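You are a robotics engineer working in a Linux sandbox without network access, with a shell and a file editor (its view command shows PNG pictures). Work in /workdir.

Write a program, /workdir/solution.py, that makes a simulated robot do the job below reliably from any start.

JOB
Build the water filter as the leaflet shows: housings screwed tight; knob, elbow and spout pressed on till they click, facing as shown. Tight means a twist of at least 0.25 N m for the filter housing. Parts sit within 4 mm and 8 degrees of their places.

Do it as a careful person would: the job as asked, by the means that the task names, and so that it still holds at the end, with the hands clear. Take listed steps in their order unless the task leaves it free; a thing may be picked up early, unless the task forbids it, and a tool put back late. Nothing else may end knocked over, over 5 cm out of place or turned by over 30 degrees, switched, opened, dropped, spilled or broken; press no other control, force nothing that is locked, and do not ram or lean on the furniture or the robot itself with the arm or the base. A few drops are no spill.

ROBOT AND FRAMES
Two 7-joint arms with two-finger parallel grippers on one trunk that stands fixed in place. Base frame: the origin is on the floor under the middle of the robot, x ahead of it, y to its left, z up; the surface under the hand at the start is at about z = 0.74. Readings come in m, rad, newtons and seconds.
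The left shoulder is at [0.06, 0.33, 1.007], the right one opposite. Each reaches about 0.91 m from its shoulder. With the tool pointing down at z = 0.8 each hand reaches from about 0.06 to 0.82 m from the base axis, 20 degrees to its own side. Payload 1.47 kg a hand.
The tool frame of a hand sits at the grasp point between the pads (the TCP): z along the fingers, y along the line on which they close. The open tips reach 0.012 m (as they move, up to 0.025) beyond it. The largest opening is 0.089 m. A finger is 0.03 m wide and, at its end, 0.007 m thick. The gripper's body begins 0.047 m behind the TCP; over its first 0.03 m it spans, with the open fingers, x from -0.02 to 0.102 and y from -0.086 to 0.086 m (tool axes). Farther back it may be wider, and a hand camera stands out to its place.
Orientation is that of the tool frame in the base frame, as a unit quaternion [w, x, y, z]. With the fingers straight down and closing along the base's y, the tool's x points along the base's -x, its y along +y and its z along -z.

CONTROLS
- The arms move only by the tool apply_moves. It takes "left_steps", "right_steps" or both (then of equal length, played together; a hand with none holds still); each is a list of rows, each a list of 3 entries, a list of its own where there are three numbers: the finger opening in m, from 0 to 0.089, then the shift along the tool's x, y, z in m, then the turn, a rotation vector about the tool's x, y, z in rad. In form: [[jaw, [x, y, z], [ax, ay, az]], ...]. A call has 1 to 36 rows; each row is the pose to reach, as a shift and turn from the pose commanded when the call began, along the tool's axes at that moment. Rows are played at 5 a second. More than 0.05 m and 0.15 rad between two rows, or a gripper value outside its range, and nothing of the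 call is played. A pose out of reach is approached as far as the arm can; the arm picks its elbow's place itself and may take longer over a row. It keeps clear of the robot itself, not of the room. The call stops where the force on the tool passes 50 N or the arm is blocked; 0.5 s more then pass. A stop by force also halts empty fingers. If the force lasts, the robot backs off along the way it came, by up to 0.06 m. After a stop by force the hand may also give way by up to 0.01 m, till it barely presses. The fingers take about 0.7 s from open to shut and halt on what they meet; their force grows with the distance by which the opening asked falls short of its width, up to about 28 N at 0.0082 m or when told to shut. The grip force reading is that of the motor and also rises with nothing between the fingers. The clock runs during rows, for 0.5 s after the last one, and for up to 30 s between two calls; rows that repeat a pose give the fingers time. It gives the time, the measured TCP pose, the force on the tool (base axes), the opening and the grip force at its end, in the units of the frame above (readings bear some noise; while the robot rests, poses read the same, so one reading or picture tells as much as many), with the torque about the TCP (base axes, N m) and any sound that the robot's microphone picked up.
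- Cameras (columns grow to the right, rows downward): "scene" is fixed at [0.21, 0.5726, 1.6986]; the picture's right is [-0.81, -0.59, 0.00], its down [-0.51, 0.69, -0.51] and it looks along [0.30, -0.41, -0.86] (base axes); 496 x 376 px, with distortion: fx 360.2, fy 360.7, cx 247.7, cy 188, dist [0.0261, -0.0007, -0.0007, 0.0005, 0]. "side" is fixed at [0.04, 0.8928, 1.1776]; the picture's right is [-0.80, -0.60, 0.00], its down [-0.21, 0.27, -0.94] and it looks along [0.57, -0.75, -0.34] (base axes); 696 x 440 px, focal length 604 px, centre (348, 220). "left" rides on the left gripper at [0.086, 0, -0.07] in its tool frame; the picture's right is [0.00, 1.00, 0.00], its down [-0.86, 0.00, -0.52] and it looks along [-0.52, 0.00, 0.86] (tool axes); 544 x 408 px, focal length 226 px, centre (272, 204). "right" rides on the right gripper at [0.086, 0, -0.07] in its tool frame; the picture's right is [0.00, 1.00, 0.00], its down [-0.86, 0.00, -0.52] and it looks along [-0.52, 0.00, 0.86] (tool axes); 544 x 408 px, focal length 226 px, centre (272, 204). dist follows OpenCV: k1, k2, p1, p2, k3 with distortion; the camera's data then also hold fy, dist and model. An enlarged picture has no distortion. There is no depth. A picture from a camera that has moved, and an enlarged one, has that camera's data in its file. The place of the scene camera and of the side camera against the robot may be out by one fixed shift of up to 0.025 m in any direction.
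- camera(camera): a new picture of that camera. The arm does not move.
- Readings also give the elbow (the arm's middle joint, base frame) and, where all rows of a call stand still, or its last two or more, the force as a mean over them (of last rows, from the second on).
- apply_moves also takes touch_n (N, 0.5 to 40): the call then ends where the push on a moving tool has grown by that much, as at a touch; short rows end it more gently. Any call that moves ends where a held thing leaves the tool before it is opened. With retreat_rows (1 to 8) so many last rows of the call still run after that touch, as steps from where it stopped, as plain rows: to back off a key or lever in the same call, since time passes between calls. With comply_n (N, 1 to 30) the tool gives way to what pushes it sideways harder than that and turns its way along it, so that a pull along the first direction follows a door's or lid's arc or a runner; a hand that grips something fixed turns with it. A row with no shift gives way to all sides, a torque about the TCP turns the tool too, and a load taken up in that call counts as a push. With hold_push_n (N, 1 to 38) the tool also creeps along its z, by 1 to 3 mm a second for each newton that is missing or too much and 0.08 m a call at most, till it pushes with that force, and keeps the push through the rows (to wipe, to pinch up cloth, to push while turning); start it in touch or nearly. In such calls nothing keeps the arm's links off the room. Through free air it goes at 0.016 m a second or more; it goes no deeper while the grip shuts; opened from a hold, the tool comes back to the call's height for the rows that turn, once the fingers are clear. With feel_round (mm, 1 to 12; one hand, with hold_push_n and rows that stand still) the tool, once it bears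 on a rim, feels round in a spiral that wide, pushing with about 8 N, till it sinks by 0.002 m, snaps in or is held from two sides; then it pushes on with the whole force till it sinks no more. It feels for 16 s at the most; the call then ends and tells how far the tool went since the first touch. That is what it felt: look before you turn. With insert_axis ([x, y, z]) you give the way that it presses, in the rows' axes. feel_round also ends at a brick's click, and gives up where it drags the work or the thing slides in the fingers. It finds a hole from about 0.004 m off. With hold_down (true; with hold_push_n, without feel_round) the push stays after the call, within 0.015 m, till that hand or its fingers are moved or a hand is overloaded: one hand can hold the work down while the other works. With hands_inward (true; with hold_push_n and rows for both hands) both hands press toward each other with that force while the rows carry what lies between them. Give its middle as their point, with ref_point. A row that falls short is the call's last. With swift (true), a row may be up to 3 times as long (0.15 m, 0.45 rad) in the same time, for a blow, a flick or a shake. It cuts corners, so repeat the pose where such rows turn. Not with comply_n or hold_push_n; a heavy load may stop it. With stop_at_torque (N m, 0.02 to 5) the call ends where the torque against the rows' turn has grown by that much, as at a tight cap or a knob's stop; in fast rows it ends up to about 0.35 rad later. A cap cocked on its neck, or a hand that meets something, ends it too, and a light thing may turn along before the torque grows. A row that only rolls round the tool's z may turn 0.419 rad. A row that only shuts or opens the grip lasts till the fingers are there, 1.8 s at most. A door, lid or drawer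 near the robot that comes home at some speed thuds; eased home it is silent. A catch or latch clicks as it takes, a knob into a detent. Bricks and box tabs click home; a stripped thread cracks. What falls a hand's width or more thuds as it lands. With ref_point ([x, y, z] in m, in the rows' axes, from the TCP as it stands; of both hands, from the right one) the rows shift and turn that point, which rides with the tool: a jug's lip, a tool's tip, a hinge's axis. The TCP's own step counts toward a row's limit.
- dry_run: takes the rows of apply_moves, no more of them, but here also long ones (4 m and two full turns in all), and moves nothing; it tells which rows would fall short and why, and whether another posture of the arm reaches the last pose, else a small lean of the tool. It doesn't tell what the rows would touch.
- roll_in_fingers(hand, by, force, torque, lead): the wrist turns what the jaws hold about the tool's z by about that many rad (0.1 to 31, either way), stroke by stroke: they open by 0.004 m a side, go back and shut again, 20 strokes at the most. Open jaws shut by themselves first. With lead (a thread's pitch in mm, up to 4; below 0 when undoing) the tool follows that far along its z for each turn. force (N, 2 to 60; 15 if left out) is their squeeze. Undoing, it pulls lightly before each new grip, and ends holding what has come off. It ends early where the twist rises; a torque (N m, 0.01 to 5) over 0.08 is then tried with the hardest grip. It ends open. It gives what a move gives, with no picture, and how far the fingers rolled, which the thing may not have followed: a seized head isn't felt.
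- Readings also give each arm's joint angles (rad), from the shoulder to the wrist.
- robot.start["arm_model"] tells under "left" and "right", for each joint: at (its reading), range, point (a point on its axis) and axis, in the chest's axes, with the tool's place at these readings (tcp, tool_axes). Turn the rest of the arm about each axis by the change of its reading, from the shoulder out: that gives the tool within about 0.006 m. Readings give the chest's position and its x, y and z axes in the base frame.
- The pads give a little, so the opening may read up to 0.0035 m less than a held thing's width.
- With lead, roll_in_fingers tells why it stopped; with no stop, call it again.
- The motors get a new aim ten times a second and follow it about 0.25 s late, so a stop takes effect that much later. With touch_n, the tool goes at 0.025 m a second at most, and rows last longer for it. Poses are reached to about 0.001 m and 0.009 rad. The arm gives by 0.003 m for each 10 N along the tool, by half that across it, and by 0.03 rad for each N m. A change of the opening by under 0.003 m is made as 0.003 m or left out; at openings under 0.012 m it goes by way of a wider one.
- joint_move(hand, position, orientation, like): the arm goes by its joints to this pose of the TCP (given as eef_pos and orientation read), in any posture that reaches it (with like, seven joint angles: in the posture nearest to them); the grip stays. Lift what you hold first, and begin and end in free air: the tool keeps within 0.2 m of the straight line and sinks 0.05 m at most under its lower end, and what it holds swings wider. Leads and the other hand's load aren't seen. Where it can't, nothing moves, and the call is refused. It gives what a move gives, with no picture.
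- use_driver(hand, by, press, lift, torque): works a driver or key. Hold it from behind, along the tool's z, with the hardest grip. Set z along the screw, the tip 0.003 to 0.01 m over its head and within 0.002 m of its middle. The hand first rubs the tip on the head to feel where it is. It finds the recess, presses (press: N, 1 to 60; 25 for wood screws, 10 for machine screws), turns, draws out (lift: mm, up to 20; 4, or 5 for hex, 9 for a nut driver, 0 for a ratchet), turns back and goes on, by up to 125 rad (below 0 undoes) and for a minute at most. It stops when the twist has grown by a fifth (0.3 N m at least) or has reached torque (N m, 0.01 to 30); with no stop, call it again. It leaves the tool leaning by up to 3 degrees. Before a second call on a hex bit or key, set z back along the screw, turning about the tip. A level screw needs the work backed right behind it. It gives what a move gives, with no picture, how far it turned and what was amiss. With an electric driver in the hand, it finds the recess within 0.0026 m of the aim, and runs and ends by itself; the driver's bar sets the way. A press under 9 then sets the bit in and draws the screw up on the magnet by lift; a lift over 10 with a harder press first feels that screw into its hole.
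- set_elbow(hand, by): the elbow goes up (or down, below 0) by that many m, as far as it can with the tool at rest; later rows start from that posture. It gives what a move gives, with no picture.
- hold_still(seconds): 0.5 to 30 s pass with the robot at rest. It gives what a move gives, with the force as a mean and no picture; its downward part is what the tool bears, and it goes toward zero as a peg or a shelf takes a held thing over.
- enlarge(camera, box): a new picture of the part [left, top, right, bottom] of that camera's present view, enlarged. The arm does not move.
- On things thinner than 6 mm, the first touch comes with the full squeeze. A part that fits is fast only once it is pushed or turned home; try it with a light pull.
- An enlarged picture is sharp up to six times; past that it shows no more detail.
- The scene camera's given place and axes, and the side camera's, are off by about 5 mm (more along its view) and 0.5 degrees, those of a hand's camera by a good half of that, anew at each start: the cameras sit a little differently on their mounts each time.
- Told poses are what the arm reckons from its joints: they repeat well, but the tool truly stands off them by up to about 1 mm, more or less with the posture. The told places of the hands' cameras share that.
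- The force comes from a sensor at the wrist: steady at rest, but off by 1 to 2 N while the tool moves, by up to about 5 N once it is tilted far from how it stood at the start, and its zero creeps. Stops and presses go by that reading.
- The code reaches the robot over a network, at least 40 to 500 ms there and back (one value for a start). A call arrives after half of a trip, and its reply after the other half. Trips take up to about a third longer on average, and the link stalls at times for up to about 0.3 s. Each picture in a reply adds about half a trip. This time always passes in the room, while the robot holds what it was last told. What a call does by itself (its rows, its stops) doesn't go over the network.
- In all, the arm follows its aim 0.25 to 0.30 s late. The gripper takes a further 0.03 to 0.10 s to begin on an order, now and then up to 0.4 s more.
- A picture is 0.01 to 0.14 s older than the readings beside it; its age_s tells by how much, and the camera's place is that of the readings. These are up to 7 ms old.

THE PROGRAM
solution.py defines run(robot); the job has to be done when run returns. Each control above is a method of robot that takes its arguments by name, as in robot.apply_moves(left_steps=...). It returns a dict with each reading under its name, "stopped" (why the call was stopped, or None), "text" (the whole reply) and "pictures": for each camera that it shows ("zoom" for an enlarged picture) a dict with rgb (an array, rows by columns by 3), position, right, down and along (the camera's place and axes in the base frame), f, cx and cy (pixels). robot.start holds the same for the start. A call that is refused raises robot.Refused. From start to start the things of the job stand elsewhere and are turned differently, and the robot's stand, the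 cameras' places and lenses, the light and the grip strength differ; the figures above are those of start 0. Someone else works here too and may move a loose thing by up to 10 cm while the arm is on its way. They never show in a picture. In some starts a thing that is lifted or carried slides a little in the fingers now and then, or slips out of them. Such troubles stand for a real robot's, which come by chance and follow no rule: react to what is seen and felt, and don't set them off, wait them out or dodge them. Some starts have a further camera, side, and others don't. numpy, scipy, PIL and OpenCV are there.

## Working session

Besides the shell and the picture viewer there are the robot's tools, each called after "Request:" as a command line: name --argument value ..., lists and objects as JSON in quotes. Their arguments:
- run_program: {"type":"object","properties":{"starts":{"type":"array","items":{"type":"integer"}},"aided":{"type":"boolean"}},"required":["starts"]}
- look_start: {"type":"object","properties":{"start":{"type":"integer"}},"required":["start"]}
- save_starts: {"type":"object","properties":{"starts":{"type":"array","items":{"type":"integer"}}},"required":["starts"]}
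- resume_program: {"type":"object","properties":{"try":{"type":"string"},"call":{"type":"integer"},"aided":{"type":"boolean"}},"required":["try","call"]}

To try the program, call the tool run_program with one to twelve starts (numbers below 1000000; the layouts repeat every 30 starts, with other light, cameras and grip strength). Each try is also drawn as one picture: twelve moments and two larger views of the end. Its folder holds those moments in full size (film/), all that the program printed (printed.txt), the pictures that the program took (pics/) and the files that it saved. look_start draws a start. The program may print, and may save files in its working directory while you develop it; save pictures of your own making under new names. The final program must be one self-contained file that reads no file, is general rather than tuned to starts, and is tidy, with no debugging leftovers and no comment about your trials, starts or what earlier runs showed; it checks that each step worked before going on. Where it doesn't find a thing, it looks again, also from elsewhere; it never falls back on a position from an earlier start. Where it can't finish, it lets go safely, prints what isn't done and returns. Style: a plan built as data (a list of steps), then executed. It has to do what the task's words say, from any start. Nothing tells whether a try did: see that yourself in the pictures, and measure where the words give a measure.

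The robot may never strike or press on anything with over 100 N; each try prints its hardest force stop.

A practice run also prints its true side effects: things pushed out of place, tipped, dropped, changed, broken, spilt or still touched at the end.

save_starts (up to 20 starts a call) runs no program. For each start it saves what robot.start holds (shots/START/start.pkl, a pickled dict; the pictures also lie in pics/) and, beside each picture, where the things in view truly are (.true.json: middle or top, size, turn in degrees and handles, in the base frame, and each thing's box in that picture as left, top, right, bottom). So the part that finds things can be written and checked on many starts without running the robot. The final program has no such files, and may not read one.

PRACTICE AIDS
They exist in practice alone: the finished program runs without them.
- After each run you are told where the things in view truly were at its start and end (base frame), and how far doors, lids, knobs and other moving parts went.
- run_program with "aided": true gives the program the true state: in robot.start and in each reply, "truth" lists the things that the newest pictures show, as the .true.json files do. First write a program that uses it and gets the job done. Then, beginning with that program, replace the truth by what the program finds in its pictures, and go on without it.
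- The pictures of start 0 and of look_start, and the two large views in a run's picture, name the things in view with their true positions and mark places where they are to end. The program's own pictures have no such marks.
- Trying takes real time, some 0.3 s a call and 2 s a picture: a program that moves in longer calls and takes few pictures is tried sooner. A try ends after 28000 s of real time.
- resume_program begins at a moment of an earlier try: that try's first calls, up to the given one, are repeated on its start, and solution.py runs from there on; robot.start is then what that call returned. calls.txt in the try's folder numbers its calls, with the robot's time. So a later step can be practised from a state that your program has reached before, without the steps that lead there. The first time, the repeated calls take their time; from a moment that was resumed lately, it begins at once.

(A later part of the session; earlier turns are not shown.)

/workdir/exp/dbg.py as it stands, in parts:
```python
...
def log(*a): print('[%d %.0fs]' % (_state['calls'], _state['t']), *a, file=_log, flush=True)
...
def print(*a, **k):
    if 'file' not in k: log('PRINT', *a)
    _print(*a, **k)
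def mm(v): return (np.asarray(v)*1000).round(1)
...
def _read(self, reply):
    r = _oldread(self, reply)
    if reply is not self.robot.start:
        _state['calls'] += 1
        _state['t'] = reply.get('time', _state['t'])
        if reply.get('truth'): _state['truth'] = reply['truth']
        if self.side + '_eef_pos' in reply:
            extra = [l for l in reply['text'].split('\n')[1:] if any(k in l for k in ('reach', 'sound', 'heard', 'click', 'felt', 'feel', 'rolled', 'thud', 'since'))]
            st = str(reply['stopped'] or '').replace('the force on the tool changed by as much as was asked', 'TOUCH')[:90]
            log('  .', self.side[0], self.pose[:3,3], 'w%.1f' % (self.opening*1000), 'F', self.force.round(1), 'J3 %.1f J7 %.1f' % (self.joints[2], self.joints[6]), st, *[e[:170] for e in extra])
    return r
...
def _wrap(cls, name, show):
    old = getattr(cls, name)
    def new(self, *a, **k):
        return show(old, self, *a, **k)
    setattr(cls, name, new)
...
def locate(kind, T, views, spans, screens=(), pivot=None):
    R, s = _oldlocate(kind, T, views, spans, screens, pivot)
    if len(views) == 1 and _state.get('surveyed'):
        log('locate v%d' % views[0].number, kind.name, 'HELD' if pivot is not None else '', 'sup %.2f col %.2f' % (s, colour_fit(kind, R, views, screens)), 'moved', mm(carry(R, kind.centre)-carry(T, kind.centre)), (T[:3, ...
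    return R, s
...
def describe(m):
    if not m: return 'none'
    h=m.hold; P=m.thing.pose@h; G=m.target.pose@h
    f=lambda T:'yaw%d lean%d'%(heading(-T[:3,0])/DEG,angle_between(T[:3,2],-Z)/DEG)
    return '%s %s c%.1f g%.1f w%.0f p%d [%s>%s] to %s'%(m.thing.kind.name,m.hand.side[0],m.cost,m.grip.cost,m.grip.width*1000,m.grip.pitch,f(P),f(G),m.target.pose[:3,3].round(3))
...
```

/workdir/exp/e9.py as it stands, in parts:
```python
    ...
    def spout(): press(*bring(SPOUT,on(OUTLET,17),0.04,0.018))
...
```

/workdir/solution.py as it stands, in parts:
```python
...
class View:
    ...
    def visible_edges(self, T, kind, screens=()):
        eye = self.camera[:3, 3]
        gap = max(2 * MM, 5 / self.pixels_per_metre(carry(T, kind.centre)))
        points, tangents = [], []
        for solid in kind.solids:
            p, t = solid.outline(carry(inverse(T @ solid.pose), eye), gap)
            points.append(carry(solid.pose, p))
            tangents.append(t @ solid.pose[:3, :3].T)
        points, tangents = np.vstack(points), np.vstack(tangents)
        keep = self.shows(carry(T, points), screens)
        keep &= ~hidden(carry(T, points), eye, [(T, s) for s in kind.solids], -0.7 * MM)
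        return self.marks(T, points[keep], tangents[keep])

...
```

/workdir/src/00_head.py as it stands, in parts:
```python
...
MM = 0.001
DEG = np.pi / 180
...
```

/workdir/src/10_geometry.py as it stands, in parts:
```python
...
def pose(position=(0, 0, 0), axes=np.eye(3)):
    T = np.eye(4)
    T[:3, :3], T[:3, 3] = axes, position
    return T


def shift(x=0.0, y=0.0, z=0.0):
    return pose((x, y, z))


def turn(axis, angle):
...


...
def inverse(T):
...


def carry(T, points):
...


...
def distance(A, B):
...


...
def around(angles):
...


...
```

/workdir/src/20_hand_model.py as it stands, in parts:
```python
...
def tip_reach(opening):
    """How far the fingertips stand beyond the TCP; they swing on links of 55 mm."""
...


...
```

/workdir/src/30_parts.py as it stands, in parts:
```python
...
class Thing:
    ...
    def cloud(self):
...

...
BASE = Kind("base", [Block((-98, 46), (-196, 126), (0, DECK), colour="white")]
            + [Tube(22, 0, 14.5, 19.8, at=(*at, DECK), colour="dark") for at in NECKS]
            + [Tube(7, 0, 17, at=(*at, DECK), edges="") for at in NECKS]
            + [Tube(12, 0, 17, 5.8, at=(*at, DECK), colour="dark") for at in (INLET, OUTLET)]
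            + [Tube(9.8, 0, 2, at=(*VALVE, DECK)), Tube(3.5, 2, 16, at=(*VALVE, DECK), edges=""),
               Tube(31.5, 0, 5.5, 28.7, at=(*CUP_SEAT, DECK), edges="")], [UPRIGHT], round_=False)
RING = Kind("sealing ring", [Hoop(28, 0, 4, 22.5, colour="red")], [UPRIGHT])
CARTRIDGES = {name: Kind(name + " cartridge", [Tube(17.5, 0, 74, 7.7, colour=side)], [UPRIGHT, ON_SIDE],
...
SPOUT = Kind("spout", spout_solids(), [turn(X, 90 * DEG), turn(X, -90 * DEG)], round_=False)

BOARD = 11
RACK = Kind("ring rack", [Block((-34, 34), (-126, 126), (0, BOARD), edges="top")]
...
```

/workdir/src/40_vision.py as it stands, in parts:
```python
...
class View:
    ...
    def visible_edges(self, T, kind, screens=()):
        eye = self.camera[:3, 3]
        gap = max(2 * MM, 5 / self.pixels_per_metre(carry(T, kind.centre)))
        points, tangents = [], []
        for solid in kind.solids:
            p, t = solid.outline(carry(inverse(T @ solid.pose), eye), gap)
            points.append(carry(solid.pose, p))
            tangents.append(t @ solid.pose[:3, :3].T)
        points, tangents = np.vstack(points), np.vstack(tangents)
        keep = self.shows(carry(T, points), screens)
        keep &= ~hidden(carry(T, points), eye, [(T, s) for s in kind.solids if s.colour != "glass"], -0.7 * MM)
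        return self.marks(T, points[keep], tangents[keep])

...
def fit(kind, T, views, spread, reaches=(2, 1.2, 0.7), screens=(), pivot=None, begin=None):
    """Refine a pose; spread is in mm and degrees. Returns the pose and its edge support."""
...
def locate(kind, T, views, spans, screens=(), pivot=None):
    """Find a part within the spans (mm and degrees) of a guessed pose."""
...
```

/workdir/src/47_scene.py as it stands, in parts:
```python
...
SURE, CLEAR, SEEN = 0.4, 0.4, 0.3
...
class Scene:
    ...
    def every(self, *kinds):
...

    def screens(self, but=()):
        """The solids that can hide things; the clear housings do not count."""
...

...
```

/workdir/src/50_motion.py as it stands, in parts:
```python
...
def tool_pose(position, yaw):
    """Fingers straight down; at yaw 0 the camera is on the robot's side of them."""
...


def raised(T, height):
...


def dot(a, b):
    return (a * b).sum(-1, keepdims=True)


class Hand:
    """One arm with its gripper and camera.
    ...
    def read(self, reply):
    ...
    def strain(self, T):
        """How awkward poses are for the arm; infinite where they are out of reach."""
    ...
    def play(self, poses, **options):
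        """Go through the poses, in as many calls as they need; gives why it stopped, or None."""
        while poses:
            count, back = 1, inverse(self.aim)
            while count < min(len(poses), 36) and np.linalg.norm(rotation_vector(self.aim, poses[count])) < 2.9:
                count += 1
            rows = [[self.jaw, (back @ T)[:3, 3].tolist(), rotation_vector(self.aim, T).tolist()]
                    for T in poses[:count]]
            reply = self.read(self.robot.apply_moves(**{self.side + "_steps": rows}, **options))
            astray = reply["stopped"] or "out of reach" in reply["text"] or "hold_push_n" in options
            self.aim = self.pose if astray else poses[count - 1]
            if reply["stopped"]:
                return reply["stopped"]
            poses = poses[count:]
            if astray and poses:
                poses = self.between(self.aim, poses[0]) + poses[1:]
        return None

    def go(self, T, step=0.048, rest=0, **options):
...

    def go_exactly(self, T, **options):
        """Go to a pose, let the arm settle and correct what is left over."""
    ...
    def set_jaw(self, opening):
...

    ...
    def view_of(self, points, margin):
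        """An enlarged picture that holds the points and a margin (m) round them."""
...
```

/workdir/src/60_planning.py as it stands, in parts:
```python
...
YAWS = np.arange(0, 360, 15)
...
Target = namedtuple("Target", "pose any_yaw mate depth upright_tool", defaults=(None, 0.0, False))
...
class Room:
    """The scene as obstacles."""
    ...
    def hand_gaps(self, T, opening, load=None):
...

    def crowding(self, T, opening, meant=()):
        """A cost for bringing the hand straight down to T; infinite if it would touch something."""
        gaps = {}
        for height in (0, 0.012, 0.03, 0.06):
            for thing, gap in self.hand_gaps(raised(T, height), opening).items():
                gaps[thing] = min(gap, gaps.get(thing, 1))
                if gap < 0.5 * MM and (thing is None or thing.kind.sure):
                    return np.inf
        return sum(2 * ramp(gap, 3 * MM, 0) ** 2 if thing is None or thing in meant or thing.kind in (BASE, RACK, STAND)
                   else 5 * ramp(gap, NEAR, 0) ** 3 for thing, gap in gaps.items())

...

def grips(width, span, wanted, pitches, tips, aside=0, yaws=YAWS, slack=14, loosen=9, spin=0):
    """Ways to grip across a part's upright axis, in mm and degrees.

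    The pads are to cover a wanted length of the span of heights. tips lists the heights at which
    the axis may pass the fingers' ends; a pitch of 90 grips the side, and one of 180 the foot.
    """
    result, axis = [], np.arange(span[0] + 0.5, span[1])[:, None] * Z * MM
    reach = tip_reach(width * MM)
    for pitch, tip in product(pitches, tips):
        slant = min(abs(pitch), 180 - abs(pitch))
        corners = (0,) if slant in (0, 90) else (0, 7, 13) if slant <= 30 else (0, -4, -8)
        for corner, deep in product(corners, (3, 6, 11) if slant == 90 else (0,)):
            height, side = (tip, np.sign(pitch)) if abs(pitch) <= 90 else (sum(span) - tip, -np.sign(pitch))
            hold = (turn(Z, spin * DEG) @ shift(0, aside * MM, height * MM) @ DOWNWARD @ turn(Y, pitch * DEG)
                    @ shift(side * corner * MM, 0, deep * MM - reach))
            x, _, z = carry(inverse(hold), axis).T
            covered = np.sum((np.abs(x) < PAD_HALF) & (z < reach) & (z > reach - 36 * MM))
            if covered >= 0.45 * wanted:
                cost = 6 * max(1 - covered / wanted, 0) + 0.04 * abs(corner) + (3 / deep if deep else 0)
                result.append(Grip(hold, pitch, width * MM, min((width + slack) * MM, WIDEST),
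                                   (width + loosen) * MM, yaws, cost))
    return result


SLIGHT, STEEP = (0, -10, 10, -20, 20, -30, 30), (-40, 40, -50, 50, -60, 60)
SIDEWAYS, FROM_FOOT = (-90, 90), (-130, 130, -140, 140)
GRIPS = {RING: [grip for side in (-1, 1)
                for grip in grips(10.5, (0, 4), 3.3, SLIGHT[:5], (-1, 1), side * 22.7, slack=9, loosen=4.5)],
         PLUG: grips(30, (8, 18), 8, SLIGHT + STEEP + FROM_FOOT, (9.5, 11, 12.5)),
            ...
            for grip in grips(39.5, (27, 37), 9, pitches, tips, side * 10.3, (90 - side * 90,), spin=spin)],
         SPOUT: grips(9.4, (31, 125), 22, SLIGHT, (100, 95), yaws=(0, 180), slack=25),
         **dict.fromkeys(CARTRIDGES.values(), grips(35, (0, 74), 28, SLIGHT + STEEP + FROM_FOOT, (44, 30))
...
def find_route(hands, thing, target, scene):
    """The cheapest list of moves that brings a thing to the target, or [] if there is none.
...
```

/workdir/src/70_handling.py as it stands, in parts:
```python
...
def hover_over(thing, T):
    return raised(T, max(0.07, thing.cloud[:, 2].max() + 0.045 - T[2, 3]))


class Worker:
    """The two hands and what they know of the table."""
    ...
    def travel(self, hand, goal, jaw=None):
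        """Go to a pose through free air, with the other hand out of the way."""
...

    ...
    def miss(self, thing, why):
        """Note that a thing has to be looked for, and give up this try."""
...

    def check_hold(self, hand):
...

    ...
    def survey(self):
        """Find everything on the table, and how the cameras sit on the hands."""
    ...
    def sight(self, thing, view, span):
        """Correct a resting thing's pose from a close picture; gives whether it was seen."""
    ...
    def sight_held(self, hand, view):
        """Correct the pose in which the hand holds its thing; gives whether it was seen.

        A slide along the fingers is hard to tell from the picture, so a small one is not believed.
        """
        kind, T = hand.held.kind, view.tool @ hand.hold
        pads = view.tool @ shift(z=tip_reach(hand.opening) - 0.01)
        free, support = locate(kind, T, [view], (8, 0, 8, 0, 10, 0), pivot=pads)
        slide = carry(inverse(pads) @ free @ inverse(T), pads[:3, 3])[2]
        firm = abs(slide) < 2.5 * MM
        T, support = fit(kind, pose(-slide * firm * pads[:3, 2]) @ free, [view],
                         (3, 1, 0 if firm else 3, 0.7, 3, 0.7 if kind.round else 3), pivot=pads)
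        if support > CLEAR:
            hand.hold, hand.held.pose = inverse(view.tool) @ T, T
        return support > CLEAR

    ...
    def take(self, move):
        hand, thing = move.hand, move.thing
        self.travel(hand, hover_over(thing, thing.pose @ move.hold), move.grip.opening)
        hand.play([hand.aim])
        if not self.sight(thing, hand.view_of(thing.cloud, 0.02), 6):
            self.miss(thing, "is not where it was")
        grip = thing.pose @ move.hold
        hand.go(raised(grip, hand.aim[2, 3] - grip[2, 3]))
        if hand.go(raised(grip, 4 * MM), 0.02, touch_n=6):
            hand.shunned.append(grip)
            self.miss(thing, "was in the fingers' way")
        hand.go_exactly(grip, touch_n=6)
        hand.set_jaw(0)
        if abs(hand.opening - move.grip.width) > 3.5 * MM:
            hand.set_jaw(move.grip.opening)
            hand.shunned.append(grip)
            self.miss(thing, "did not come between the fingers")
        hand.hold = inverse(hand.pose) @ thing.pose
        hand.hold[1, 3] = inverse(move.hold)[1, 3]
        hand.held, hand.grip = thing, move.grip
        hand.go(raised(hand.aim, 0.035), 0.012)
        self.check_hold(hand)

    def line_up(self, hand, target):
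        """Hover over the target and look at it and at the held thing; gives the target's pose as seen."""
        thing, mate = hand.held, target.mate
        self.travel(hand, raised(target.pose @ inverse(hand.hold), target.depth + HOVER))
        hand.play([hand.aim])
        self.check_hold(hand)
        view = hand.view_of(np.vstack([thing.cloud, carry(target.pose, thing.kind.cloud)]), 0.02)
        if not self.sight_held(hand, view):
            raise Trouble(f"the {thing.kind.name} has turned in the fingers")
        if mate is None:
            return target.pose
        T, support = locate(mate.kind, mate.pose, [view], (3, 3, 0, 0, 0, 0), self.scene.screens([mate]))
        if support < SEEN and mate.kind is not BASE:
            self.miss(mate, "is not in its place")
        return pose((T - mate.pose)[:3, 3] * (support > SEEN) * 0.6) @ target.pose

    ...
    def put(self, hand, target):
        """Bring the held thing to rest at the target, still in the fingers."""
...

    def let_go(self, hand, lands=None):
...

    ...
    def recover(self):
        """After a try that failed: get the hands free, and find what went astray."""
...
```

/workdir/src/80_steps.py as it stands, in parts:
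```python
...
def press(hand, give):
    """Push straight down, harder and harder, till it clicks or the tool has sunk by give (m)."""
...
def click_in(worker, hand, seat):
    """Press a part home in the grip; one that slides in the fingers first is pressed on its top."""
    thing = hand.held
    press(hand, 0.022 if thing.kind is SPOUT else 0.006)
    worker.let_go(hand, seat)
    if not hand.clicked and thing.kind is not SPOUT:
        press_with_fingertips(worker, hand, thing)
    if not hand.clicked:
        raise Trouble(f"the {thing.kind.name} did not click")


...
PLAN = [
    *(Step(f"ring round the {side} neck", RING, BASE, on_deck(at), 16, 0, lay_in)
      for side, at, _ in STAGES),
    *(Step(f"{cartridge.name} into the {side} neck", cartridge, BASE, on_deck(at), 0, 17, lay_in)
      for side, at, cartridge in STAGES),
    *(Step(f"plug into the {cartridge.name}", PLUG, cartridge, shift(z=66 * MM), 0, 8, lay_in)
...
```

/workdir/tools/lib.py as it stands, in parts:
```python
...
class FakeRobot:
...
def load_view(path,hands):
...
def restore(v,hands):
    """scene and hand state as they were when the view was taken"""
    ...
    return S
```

```bash
cd /workdir && python3 - <<'E'
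def sub(p,a,b,n=1):
    s=open(p).read(); assert a in s,(p,a); open(p,'w').write(s.replace(a,b,n))
sub('src/40_vision.py',"[(T, s) for s in kind.solids if s.colour != \"glass\"], -0.7 * MM)","[(T, s) for s in kind.solids], -0.7 * MM)")
sub('src/30_parts.py','BOARD = 11','BOARD = 11.7')
# motion
sub('src/50_motion.py','''def dot(a, b):''','''def drawn_back(T, height):
    """The tool at a height over T, come half from above and half along its fingers."""
    way = Z - T[:3, 2]
    return pose(way * height / way[2]) @ T


def dot(a, b):''')
sub('src/50_motion.py','''            astray = reply["stopped"] or "out of reach" in reply["text"] or "hold_push_n" in options
''','''            astray = (reply["stopped"] or "out of reach" in reply["text"] or "hold_push_n" in options
                      or (distance(self.pose, poses[count - 1]) > 6 * MM and np.linalg.norm(self.force) < 6))
''')
# planning
sub('src/60_planning.py','''        """A cost for bringing the hand straight down to T; infinite if it would touch something."""
        gaps = {}
        for height in (0, 0.012, 0.03, 0.06):
            for thing, gap in self.hand_gaps(raised(T, height), opening).items():
                gaps[thing] = min(gap, gaps.get(thing, 1))
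                if gap < 0.5 * MM and (thing is None or thing.kind.sure):
                    return np.inf
''','''        """A cost for bringing the hand down to T; infinite if it would touch something.

        The first of the things meant is the one that is lifted straight up from there.
        """
        gaps = {}
        for P, lifted in ([(drawn_back(T, height), ()) for height in (0, 0.012, 0.03, 0.055)]
                          + [(raised(T, height), meant[:1]) for height in (0.02, 0.045) if T[2, 2] > -0.99]):
            for thing, gap in self.hand_gaps(P, opening).items():
                if thing not in lifted:
                    gaps[thing] = min(gap, gaps.get(thing, 1))
                    if gap < 0.5 * MM and (thing is None or thing.kind.sure):
                        return np.inf
''')
sub('src/60_planning.py','slack=14, loosen=9, spin=0):','slack=14, loosen=9, spin=0, corner=None):')
sub('src/60_planning.py','''        for corner, deep in product(corners, (3, 6, 11) if slant == 90 else (0,)):''','''        for off, deep in product(corners if corner is None else [corner], (3, 6, 11) if slant == 90 else (0,)):''')
sub('src/60_planning.py','side * corner * MM','side * off * MM')
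sub('src/60_planning.py','0.04 * abs(corner)','0.04 * abs(off)')
sub('src/60_planning.py','''GRIPS = {RING: [grip for side in (-1, 1)
                for grip in grips(10.5, (0, 4), 3.3, SLIGHT[:5], (-1, 1), side * 22.7, slack=9, loosen=4.5)],''','''GRIPS = {RING: [grip for side in (-1, 1) for width, pitches, tips, corner in (
                    (10.5, [0], (-1, 0.7), 0), (7.8, (-10, 10), [0.2], 5), (6.2, (-20, 20), [0], 9.5))
                for grip in grips(width, (0, 4), 3.3, pitches, tips, side * (28 - width / 2),
                                  slack=19.5 - width, loosen=15 - width, corner=corner)],''')
sub('src/60_planning.py','SPOUT: grips(9.4, (31, 125), 22, SLIGHT, (100, 95), yaws=(0, 180), slack=25),','SPOUT: grips(9.4, (31, 100), 17, STEEP[2:], (47,), yaws=(90, 270), slack=16),')
# handling
sub('src/70_handling.py','return raised(T, max(0.07, thing.cloud[:, 2].max() + 0.045 - T[2, 3]))','return drawn_back(T, np.clip(thing.cloud[:, 2].max() + 0.045 - T[2, 3], 0.07, 0.1))')
s=open('src/70_handling.py').read()
a=s.index('        A slide along the fingers is hard'); b=s.index('        if support > CLEAR:\n            hand.hold')
s=s[:a]+'''        A slide along the fingers is hard to tell from the picture, so it needs a clearly better fit.
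        """
        kind, T = hand.held.kind, view.tool @ hand.hold
        pads = view.tool @ shift(z=tip_reach(hand.opening) - 0.01)
        sway, spin = 3 if kind is RING else 1, 0.7 if kind.round else 3
        slid = locate(kind, T, [view], (10, 0, 10, 0, 10, 0), pivot=pads)[0]
        slid, slid_support = fit(kind, slid, [view], (3, sway, 3, 0.7, 3, spin), pivot=pads)
        T, support = fit(kind, T, [view], (3, sway, 0, 0.7, 3, spin), (3, 2, 1.2, 0.7), pivot=pads)
        if slid_support > support + 0.08:
            T, support = slid, slid_support
'''+s[b:]
open('src/70_handling.py','w').write(s)
sub('src/70_handling.py','''        hand.go(raised(grip, hand.aim[2, 3] - grip[2, 3]))
        if hand.go(raised(grip, 4 * MM), 0.02, touch_n=6):''','''        hand.go(hover_over(thing, grip))
        if hand.go(drawn_back(grip, 4 * MM), 0.02, touch_n=6):''')
sub('src/70_handling.py','''        if abs(hand.opening - move.grip.width) > 3.5 * MM:
''','''        least = 3 * MM if thing.kind is RING else move.grip.width - 3.5 * MM
        if not least < hand.opening < move.grip.width + 3.5 * MM:
''')
sub('src/70_handling.py','''        hand.held, hand.grip = thing, move.grip
        hand.go(raised(hand.aim, 0.035), 0.012)
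        self.check_hold(hand)
''','''        hand.held, hand.grip = thing, move.grip
        self.lift(hand)

    def lift(self, hand):
        hand.go(raised(hand.aim, 0.035), 0.012)
        self.check_hold(hand)
''')
sub('src/70_handling.py','''        if mate is None:
            return target.pose
''','''        if mate is None or mate.kind is BASE:
            return target.pose
''')
sub('src/70_handling.py','''        if support < SEEN and mate.kind is not BASE:
            self.miss(mate, "is not in its place")
        return pose((T - mate.pose)[:3, 3] * (support > SEEN) * 0.6) @ target.pose''','''        if support < SEEN:
            self.miss(mate, "is not in its place")
        return pose(0.6 * (T - mate.pose)[:3, 3]) @ target.pose''')
sub('src/80_steps.py','press(hand, 0.022 if thing.kind is SPOUT else 0.006)','press(hand, 0.012 if thing.kind is SPOUT else 0.006)')
sub('exp/dbg.py','''            log('  .',''','''            log('  .',''')
s=open('exp/dbg.py').read()
s+='''
def _play(old, self, poses, **k):
    r = old(self, poses, **k)
    if poses and not r and 'hold_push_n' not in k and distance(self.pose, poses[-1]) > 0.004 and np.linalg.norm(self.force) < 6: log('SHORT', mm(poses[-1][:3,3]-self.pose[:3,3]), np.round(self.joints,2), _state.get('text','')[:300].replace('\\n',' '))
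    return r
_wrap(Hand, 'play', _play)
'''
s=s.replace("        _state['calls'] += 1\n","        _state['calls'] += 1; _state['text'] = reply['text']\n")
open('exp/dbg.py','w').write(s)
E
cat > exp/e16.py <<'E'

def ring_state(worker, hand, seat, tag):
    v = hand.view_of(carry(seat, RING.cloud), 0.015)
    scr = worker.scene.screens(worker.scene.every(RING))
    T, s = fit(RING, seat, [v], (1,1,0,0,0,0), screens=scr)
    c = seat[:3,3]; t = min([t for t in _state['truth'] if t['name']=='sealing ring'], key=lambda t: np.linalg.norm(t['centre']-c))
    log('RING', tag, 'v%d' % v.number, 'sup %.2f' % s, mm((T-seat)[:2,3]), 'truth', mm(t['centre']-c), t['tilt'])
    return t['centre'][2] < 0.776
def upright_over(worker, hand, seat, z, opening, yaws=YAWS):
    room = Room(worker.scene, worker.scene.every(RING))
    return min((tool_pose(carry(seat, (0, 0, z + tip_reach(opening))), yaw * DEG) for yaw in yaws), key=lambda T: hand.strain(T) + room.crowding(raised(T, 0.004), opening))
def spread(worker, hand, seat):
    T = upright_over(worker, hand, seat, 15.3*MM, 0.02)
    hand.set_jaw(0.015)
    worker.travel(hand, raised(T, 0.03)); hand.go_exactly(raised(T, 0.012))
    log('spread touch', hand.go(raised(T, -0.002), 0.002, touch_n=2), mm(hand.pose[2,3]-T[2,3]))
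    hand.go(raised(hand.aim, 0.0008))
    hand.set_jaw(0.024); hand.set_jaw(0.015)
    hand.go(raised(T, 0.06), 0.015)
def smooth(worker, hand, seat):
    T = upright_over(worker, hand, seat, 4*MM, 0.047)
    worker.travel(hand, raised(T, 0.04), 0.047); hand.go_exactly(raised(T, 0.022))
    log('smooth touch', hand.go(raised(T, -0.002), 0.003, touch_n=3), mm(hand.pose[2,3]-T[2,3]))
    hand.go(raised(T, 0.07), 0.015)
def weigh(hand):
    hand.play([hand.aim]*4); return hand.force.copy()
def run(robot):
    worker = Worker(robot); worker.survey(); scene = worker.scene; base = scene.every(BASE)[0]
    rng = np.random.default_rng(int(abs(base.pose[1,3])*1e6))
    for step, off in zip(PLAN[:3], (0, 2.0, 3.5)):
      try:
        seat = base.pose @ step.seat; a = rng.uniform(0, 6.28)
        target = Target(pose(around(np.array(a))*off*MM) @ raised(seat, step.short*MM), True, base, 0)
        route = min((find_route(worker.hands, t, target, scene) for t in scene.every(RING) if not t.built_in), key=route_cost)
        move = route[0]; move.thing.built_in = True
        worker.take(move); worker.put(move.hand, move.target); hand = move.hand
        worker.let_go(hand, seat)
        if not ring_state(worker, hand, seat, 'off%.1f' % off):
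            spread(worker, hand, seat)
            if not ring_state(worker, hand, seat, 'spread'):
                smooth(worker, hand, seat); ring_state(worker, hand, seat, 'smooth')
      except Trouble as e:
        print(e); worker.lost.clear(); worker.recover(); worker.lost.clear()
    step = PLAN[-1]; spout = scene.every(SPOUT)[0]
    target = Target(raised(base.pose @ step.seat, step.short*MM), False, base, step.depth*MM)
    move = find_route(worker.hands, spout, target, scene)[0]; hand = move.hand
    plain = Worker.lift
    def path(how, T0, top, n):
        pivot = pose(spout.pose[:3,3]); out = []
        for k in range(1, n+1):
            z = top*k/n
            if how == 'twist': D = turn(Z, 0.33*np.sin(k*2*np.pi/16)*(k<n))
            elif how == 'rock': D = turn(X, 1.5*DEG*np.sin(k*np.pi/2)*(k<n)) @ turn(Y, 1.5*DEG*np.cos(k*np.pi/2)*(k<n))
            elif how == 'shake': D = shift(0.0006*np.cos(k*np.pi/2)*(k<n), 0.0006*np.sin(k*np.pi/2)*(k<n))
            else: D = np.eye(4)
            out.append(raised(pivot @ D @ inverse(pivot) @ T0, z))
        return out
    for how, n in [('plain',1),('plain',12),('twist',32),('rock',16),('shake',16)]*2:
        Worker.lift = lambda self, hand: None
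        try: worker.take(move)
        except Trouble as e: print(e); break
        T0 = hand.aim; F0 = weigh(hand)
        hand.play(path(how, T0, 0.011, n)); F1 = weigh(hand)
        log('PULL', how, n, (F1-F0).round(2))
        hand.go(T0, 0.002); worker.let_go(hand, T0 @ hand.hold)
    Worker.lift = lambda self, hand: None
    worker.take(move); T0 = hand.aim; F0 = weigh(hand)
    hand.play(path('twist', T0, 0.016, 32)); F1 = weigh(hand); log('PULL final', (F1-F0).round(2))
    if F1[2]-F0[2] < -1.2: print('bound'); return
    hand.go(raised(hand.aim, 0.02), 0.012)
    worker.put(hand, move.target); click_in(worker, hand, base.pose @ step.seat)
    print('clicked', worker.sight(spout, hand.view_of(spout.cloud, 0.02), 5))
E
tools/build.sh exp/dbg.py exp/e16.py && cat > /tmp/a.py <<'E'
exec(open('/workdir/tools/lib.py').read())
for n in (0,2,4,5,7):
    r=FakeRobot(n); hands={s:Hand(r,s) for s in ('left','right')}
    v=load_view(f'runs/015_start{n}/v019.pkl',hands); S=restore(v,hands); B=S.every(BASE)[0]
    for step in (PLAN[0],PLAN[2],PLAN[-1]):
        t=time.time()
        tg=Target(raised(B.pose@step.seat,step.short*MM),step.kind.round,B,step.depth*MM)
        rt=min((find_route(list(hands.values()),th,tg,S) for th in S.every(step.kind)),key=route_cost)
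        print(n,step.kind.name,[describe(m) for m in rt],round(time.time()-t,1))
E
python3 /tmp/a.py
```

```text
0 sealing ring ['l c2.4 w6 p20>yaw-150 lean20 z1.0 [0.59 0.17]'] 0.5
0 sealing ring ['l c2.3 w6 p20>yaw-150 lean19 z1.0 [ 0.59 -0.  ]'] 0.6
0 spout ['r c5.9 w9 p-50>yaw89 lean50 z1.0 [ 0.6  -0.08]'] 0.0
2 sealing ring ['l c2.3 w6 p20>yaw-150 lean20 z1.0 [0.64 0.27]'] 0.3
2 sealing ring ['l c2.3 w6 p20>yaw-150 lean19 z1.0 [0.64 0.1 ]'] 0.4
2 spout ['r c6.0 w9 p-50>yaw89 lean50 z1.0 [0.65 0.02]'] 0.0
4 sealing ring ['r c2.1 w10 p0>yaw135 lean0 z1.0 [0.59 0.12]'] 0.6
4 sealing ring ['r c1.6 w10 p0>yaw-104 lean0 z1.0 [ 0.59 -0.05]'] 0.7
4 spout ['r c6.0 w9 p-50>yaw90 lean50 z1.0 [ 0.6  -0.13]'] 0.0
5 sealing ring ['l c1.5 w10 p0>yaw90 lean0 z1.0 [0.59 0.22]'] 0.6
5 sealing ring ['l c1.7 w10 p0>yaw105 lean0 z1.0 [0.59 0.05]'] 0.6
5 spout ['r c6.2 w9 p-50>yaw90 lean50 z1.0 [ 0.6  -0.03]'] 0.0
7 sealing ring ['l c2.0 w10 p0>yaw-90 lean0 z1.0 [0.59 0.17]'] 0.5
7 sealing ring ['l c2.0 w10 p0>yaw44 lean0 z1.0 [ 0.59 -0.  ]'] 0.6
7 spout ['r c6.0 w9 p-50>yaw89 lean50 z1.0 [ 0.6  -0.08]'] 0.0
```

Request:
run_program --starts '[0,1,2,4,5,7]' --aided true

```text
start 0: the program ran to its end; ended at 516 s after 293 calls; force stops 0; side effects: none; picture: runs/016_start0/film.png
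truly, at the start (base frame, m): sealing ring middle [0.717, 0.11, 0.762], turned -94.0 degrees; white cartridge middle [0.474, 0.524, 0.777], turned 176.0 degrees; end plug middle [0.429, 0.314, 0.749], turned 124.0 degrees; sealing ring middle [0.711, 0.025, 0.762], turned -94.0 degrees; black cartridge middle [0.638, 0.265, 0.777], turned -27.0 degrees; end plug middle [0.43, 0.169, 0.749], turned 24.0 degrees; sealing ring middle [0.705, -0.06, 0.762], turned -94.0 degrees; blue cartridge middle [0.56, 0.388, 0.777], turned 143.0 degrees; end plug middle [0.752, 0.371, 0.749], turned -52.0 degrees; drip cup middle [0.831, 0.449, 0.75], turned 58.0 degrees; drip grate middle [0.601, 0.532, 0.747], turned 105.0 degrees; filter housing middle [0.525, -0.185, 0.789], turned -90.0 degrees; filter housing middle [0.351, -0.035, 0.767], turned 85.0 degrees; filter housing middle [0.329, -0.185, 0.767], turned -130.0 degrees; tap knob middle [0.765, -0.244, 0.749], turned 132.0 degrees; inlet elbow middle [0.449, -0.351, 0.748], turned -37.0 degrees
truly, at the end (base frame, m): sealing ring middle [0.59, 0.17, 0.774], turned -31.0 degrees; white cartridge middle [0.474, 0.524, 0.777], turned 176.0 degrees; end plug middle [0.429, 0.314, 0.749], turned 124.0 degrees; sealing ring middle [0.59, 0.085, 0.782], turned -135.0 degrees; black cartridge middle [0.638, 0.265, 0.777], turned -27.0 degrees; end plug middle [0.43, 0.169, 0.749], turned 24.0 degrees; sealing ring middle [0.687, -0.068, 0.754], turned -52.0 degrees; blue cartridge middle [0.56, 0.388, 0.777], turned 143.0 degrees; end plug middle [0.752, 0.371, 0.749], turned -52.0 degrees; drip cup middle [0.831, 0.449, 0.75], turned 58.0 degrees; drip grate middle [0.601, 0.532, 0.747], turned 105.0 degrees; filter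 housing middle [0.525, -0.185, 0.789], turned -90.0 degrees; filter housing middle [0.351, -0.035, 0.767], turned 85.0 degrees; filter housing middle [0.329, -0.185, 0.767], turned -130.0 degrees; tap knob middle [0.765, -0.244, 0.749], turned 132.0 degrees; inlet elbow middle [0.449, -0.351, 0.748], turned -37.0 degrees
/workdir/runs/016_start0
the sealing ring did not come between the fingers
clicked True

start 1: the program crashed; ended at 638 s after 334 calls; force stops 0; side effects: none; picture: runs/016_start1/film.png
truly, at the start (base frame, m): sealing ring middle [0.743, 0.065, 0.762], turned -91.0 degrees; white cartridge middle [0.347, 0.234, 0.777], turned -57.0 degrees; end plug middle [0.693, 0.209, 0.749], turned -163.0 degrees; sealing ring middle [0.742, -0.02, 0.762], turned -91.0 degrees; black cartridge middle [0.752, 0.295, 0.777], turned -139.0 degrees; end plug middle [0.633, 0.396, 0.749], turned -72.0 degrees; sealing ring middle [0.742, -0.105, 0.762], turned -91.0 degrees; blue cartridge middle [0.453, 0.379, 0.777], turned 69.0 degrees; end plug middle [0.608, 0.204, 0.749], turned 66.0 degrees; drip cup middle [0.534, 0.303, 0.75], turned -17.0 degrees; drip grate middle [0.526, 0.2, 0.747], turned -97.0 degrees; filter housing middle [0.551, -0.514, 0.767], turned 179.0 degrees; filter housing middle [0.304, -0.363, 0.767], turned -90.0 degrees; filter housing middle [0.418, -0.343, 0.767], turned -81.0 degrees; tap knob middle [0.712, -0.227, 0.749], turned 21.0 degrees; inlet elbow middle [0.426, -0.076, 0.748], turned -66.0 degrees
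truly, at the end (base frame, m): sealing ring middle [0.59, 0.07, 0.782], turned -42.0 degrees; white cartridge middle [0.347, 0.234, 0.777], turned -57.0 degrees; end plug middle [0.693, 0.209, 0.749], turned -163.0 degrees; sealing ring middle [0.589, -0.014, 0.774], turned -92.0 degrees; black cartridge middle [0.752, 0.295, 0.777], turned -139.0 degrees; end plug middle [0.633, 0.396, 0.749], turned -72.0 degrees; sealing ring middle [0.59, -0.1, 0.782], turned -44.0 degrees; blue cartridge middle [0.453, 0.379, 0.777], turned 69.0 degrees; end plug middle [0.608, 0.204, 0.749], turned 66.0 degrees; drip cup middle [0.534, 0.303, 0.75], turned -17.0 degrees; drip grate middle [0.526, 0.2, 0.747], turned -97.0 degrees; filter housing middle [0.551, -0.514, 0.767], turned 179.0 degrees; filter housing middle [0.304, -0.363, 0.767], turned -90.0 degrees; filter housing middle [0.418, -0.343, 0.767], turned -81.0 degrees; tap knob middle [0.712, -0.227, 0.749], turned 21.0 degrees; inlet elbow middle [0.426, -0.076, 0.748], turned -66.0 degrees
/workdir/runs/016_start1
Traceback (most recent call last):
  File "solution.py", line 1793, in run
    worker.put(hand, move.target); click_in(worker, hand, base.pose @ step.seat)
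                                   ~~~~~~~~^^^^^^^^^^^^^^^^^^^^^^^^^^^^^^^^^^^^^
  File "solution.py", line 1539, in click_in
    raise Trouble(f"the {thing.kind.name} did not click")
<run_path>.Trouble: the spout did not click

start 2: the program ran to its end; ended at 494 s after 280 calls; force stops 0; side effects: wf spout is still touched; picture: runs/016_start2/film.png
truly, at the start (base frame, m): sealing ring middle [0.755, 0.263, 0.762], turned -88.0 degrees; white cartridge middle [0.407, 0.552, 0.777], turned 6.0 degrees; end plug middle [0.422, 0.393, 0.749], turned -151.0 degrees; sealing ring middle [0.758, 0.178, 0.762], turned -88.0 degrees; black cartridge middle [0.707, 0.559, 0.777], turned 94.0 degrees; end plug middle [0.595, 0.372, 0.749], turned 98.0 degrees; sealing ring middle [0.761, 0.093, 0.762], turned -88.0 degrees; blue cartridge middle [0.538, 0.547, 0.777], turned -118.0 degrees; end plug middle [0.51, 0.473, 0.749], turned 147.0 degrees; drip cup middle [0.766, 0.416, 0.75], turned 75.0 degrees; drip grate middle [0.785, 0.534, 0.747], turned 150.0 degrees; filter housing middle [0.588, -0.098, 0.767], turned -91.0 degrees; filter housing middle [0.378, -0.124, 0.767], turned -69.0 degrees; filter housing middle [0.496, -0.107, 0.767], turned 108.0 degrees; tap knob middle [0.79, -0.085, 0.749], turned 24.0 degrees; inlet elbow middle [0.637, -0.278, 0.748], turned -79.0 degrees
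truly, at the end (base frame, m): sealing ring middle [0.64, 0.27, 0.774], turned -46.0 degrees; white cartridge middle [0.407, 0.552, 0.777], turned 6.0 degrees; end plug middle [0.422, 0.393, 0.749], turned -151.0 degrees; sealing ring middle [0.64, 0.186, 0.774], turned -32.0 degrees; black cartridge middle [0.707, 0.559, 0.777], turned 94.0 degrees; end plug middle [0.595, 0.372, 0.749], turned 98.0 degrees; sealing ring middle [0.641, 0.099, 0.774], turned -87.0 degrees; blue cartridge middle [0.538, 0.547, 0.777], turned -118.0 degrees; end plug middle [0.51, 0.473, 0.749], turned 147.0 degrees; drip cup middle [0.766, 0.416, 0.75], turned 75.0 degrees; drip grate middle [0.785, 0.534, 0.747], turned 150.0 degrees; filter housing middle [0.588, -0.098, 0.767], turned -91.0 degrees; filter housing middle [0.378, -0.124, 0.767], turned -69.0 degrees; filter housing middle [0.496, -0.107, 0.767], turned 108.0 degrees; tap knob middle [0.79, -0.085, 0.749], turned 24.0 degrees; inlet elbow middle [0.637, -0.278, 0.748], turned -79.0 degrees
/workdir/runs/016_start2
bound

start 4: the program ran to its end; ended at 543 s after 280 calls; force stops 0; side effects: none; picture: runs/016_start4/film.png
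truly, at the start (base frame, m): sealing ring middle [0.7, 0.034, 0.762], turned -90.0 degrees; white cartridge middle [0.773, 0.45, 0.777], turned -1.0 degrees; end plug middle [0.686, 0.26, 0.749], turned -145.0 degrees; sealing ring middle [0.7, -0.051, 0.762], turned -90.0 degrees; black cartridge middle [0.398, 0.341, 0.777], turned -147.0 degrees; end plug middle [0.644, 0.474, 0.749], turned 92.0 degrees; sealing ring middle [0.701, -0.136, 0.762], turned -90.0 degrees; blue cartridge middle [0.429, 0.071, 0.777], turned -6.0 degrees; end plug middle [0.745, 0.127, 0.749], turned 38.0 degrees; drip cup middle [0.623, 0.329, 0.75], turned -10.0 degrees; drip grate middle [0.345, 0.09, 0.747], turned 135.0 degrees; filter housing middle [0.388, -0.232, 0.767], turned -114.0 degrees; filter housing middle [0.39, -0.061, 0.767], turned -67.0 degrees; filter housing middle [0.367, -0.401, 0.767], turned 142.0 degrees; tap knob middle [0.735, -0.217, 0.749], turned -75.0 degrees; inlet elbow middle [0.592, -0.285, 0.76], turned -168.0 degrees
truly, at the end (base frame, m): sealing ring middle [0.591, 0.035, 0.774], turned -86.0 degrees; white cartridge middle [0.773, 0.45, 0.777], turned -1.0 degrees; end plug middle [0.686, 0.26, 0.749], turned -145.0 degrees; sealing ring middle [0.589, -0.051, 0.774], turned -148.0 degrees; black cartridge middle [0.398, 0.341, 0.777], turned -147.0 degrees; end plug middle [0.644, 0.474, 0.749], turned 92.0 degrees; sealing ring middle [0.591, 0.12, 0.774], turned -133.0 degrees; blue cartridge middle [0.429, 0.071, 0.777], turned -6.0 degrees; end plug middle [0.745, 0.127, 0.749], turned 38.0 degrees; drip cup middle [0.623, 0.329, 0.75], turned -10.0 degrees; drip grate middle [0.345, 0.09, 0.747], turned 135.0 degrees; filter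 housing middle [0.388, -0.232, 0.767], turned -114.0 degrees; filter housing middle [0.39, -0.061, 0.767], turned -67.0 degrees; filter housing middle [0.367, -0.401, 0.767], turned 142.0 degrees; tap knob middle [0.735, -0.217, 0.749], turned -75.0 degrees; inlet elbow middle [0.581, -0.282, 0.76], turned -177.0 degrees
/workdir/runs/016_start4
clicked True

start 5: the program crashed; ended at 490 s after 270 calls; force stops 0; side effects: none; picture: runs/016_start5/film.png
truly, at the start (base frame, m): sealing ring middle [0.702, 0.243, 0.762], turned -88.0 degrees; white cartridge middle [0.583, 0.525, 0.777], turned -120.0 degrees; end plug middle [0.62, 0.354, 0.749], turned -96.0 degrees; sealing ring middle [0.705, 0.158, 0.762], turned -88.0 degrees; black cartridge middle [0.556, 0.383, 0.777], turned -89.0 degrees; end plug middle [0.517, 0.45, 0.749], turned 178.0 degrees; sealing ring middle [0.709, 0.073, 0.762], turned -88.0 degrees; blue cartridge middle [0.819, 0.44, 0.777], turned -66.0 degrees; end plug middle [0.413, 0.238, 0.749], turned 82.0 degrees; drip cup middle [0.702, 0.403, 0.75], turned 106.0 degrees; drip grate middle [0.467, 0.371, 0.747], turned -21.0 degrees; filter housing middle [0.548, -0.166, 0.767], turned -30.0 degrees; filter housing middle [0.335, -0.146, 0.767], turned -48.0 degrees; filter housing middle [0.531, -0.331, 0.767], turned 148.0 degrees; tap knob middle [0.815, -0.172, 0.749], turned 48.0 degrees; inlet elbow middle [0.412, -0.325, 0.748], turned 47.0 degrees
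truly, at the end (base frame, m): sealing ring middle [0.591, 0.221, 0.774], turned 179.0 degrees; white cartridge middle [0.583, 0.525, 0.777], turned -120.0 degrees; end plug middle [0.62, 0.354, 0.749], turned -96.0 degrees; sealing ring middle [0.591, 0.135, 0.783], turned 134.0 degrees; black cartridge middle [0.556, 0.383, 0.777], turned -89.0 degrees; end plug middle [0.517, 0.45, 0.749], turned 178.0 degrees; sealing ring middle [0.591, 0.049, 0.774], turned -177.0 degrees; blue cartridge middle [0.819, 0.44, 0.777], turned -66.0 degrees; end plug middle [0.413, 0.238, 0.749], turned 82.0 degrees; drip cup middle [0.702, 0.403, 0.75], turned 106.0 degrees; drip grate middle [0.467, 0.371, 0.747], turned -21.0 degrees; filter housing middle [0.487, -0.129, 0.767], turned -123.0 degrees; filter housing middle [0.335, -0.146, 0.767], turned -48.0 degrees; filter housing middle [0.531, -0.331, 0.767], turned 148.0 degrees; tap knob middle [0.815, -0.172, 0.749], turned 48.0 degrees; inlet elbow middle [0.412, -0.325, 0.748], turned 47.0 degrees
/workdir/runs/016_start5
Traceback (most recent call last):
  File "solution.py", line 1789, in run
    worker.take(move); T0 = hand.aim; F0 = weigh(hand)
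    ~~~~~~~~~~~^^^^^^
  File "solution.py", line 1676, in new
    return show(old, self, *a, **k)
  File "solution.py", line 1708, in _take
    log('TAKE', move.thing.middle.round(3), describe(move)); return old(self, move)
                                                                    ~~~^^^^^^^^^^^^
  File "solution.py", line 1415, in take
    self.miss(thing, "is not where it was")
    ~~~~~~~~~^^^^^^^^^^^^^^^^^^^^^^^^^^^^^^
  File "solution.py", line 1319, in miss
    raise Trouble(f"the {thing.kind.name} {why}")
<run_path>.Trouble: the spout is not where it was

start 7: the program ran to its end; ended at 585 s after 324 calls; force stops 0; side effects: none; picture: runs/016_start7/film.png
truly, at the start (base frame, m): sealing ring middle [0.703, 0.096, 0.762], turned -91.0 degrees; white cartridge middle [0.515, 0.325, 0.777], turned 95.0 degrees; end plug middle [0.714, 0.206, 0.749], turned -9.0 degrees; sealing ring middle [0.701, 0.011, 0.762], turned -91.0 degrees; black cartridge middle [0.544, 0.499, 0.777], turned -115.0 degrees; end plug middle [0.623, 0.497, 0.749], turned 150.0 degrees; sealing ring middle [0.699, -0.074, 0.762], turned -91.0 degrees; blue cartridge middle [0.344, 0.293, 0.777], turned 37.0 degrees; end plug middle [0.548, 0.403, 0.749], turned 125.0 degrees; drip cup middle [0.606, 0.326, 0.75], turned -96.0 degrees; drip grate middle [0.381, 0.162, 0.747], turned 2.0 degrees; filter housing middle [0.313, -0.262, 0.767], turned -127.0 degrees; filter housing middle [0.506, -0.201, 0.767], turned -67.0 degrees; filter housing middle [0.4, -0.442, 0.767], turned 17.0 degrees; tap knob middle [0.817, -0.194, 0.749], turned -128.0 degrees; inlet elbow middle [0.692, -0.201, 0.76], turned 72.0 degrees
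truly, at the end (base frame, m): sealing ring middle [0.59, 0.171, 0.774], turned -179.0 degrees; white cartridge middle [0.515, 0.325, 0.777], turned 95.0 degrees; end plug middle [0.714, 0.206, 0.749], turned -9.0 degrees; sealing ring middle [0.591, 0.0, 0.783], turned -13.0 degrees; black cartridge middle [0.544, 0.499, 0.777], turned -115.0 degrees; end plug middle [0.623, 0.497, 0.749], turned 150.0 degrees; sealing ring middle [0.591, 0.085, 0.774], turned -173.0 degrees; blue cartridge middle [0.344, 0.293, 0.777], turned 37.0 degrees; end plug middle [0.548, 0.403, 0.749], turned 125.0 degrees; drip cup middle [0.606, 0.326, 0.75], turned -96.0 degrees; drip grate middle [0.381, 0.162, 0.747], turned 2.0 degrees; filter housing middle [0.313, -0.262, 0.767], turned -127.0 degrees; filter housing middle [0.506, -0.201, 0.767], turned -67.0 degrees; filter housing middle [0.4, -0.442, 0.767], turned 17.0 degrees; tap knob middle [0.817, -0.194, 0.749], turned -128.0 degrees; inlet elbow middle [0.688, -0.204, 0.76], turned 71.0 degrees
/workdir/runs/016_start7
clicked True
```

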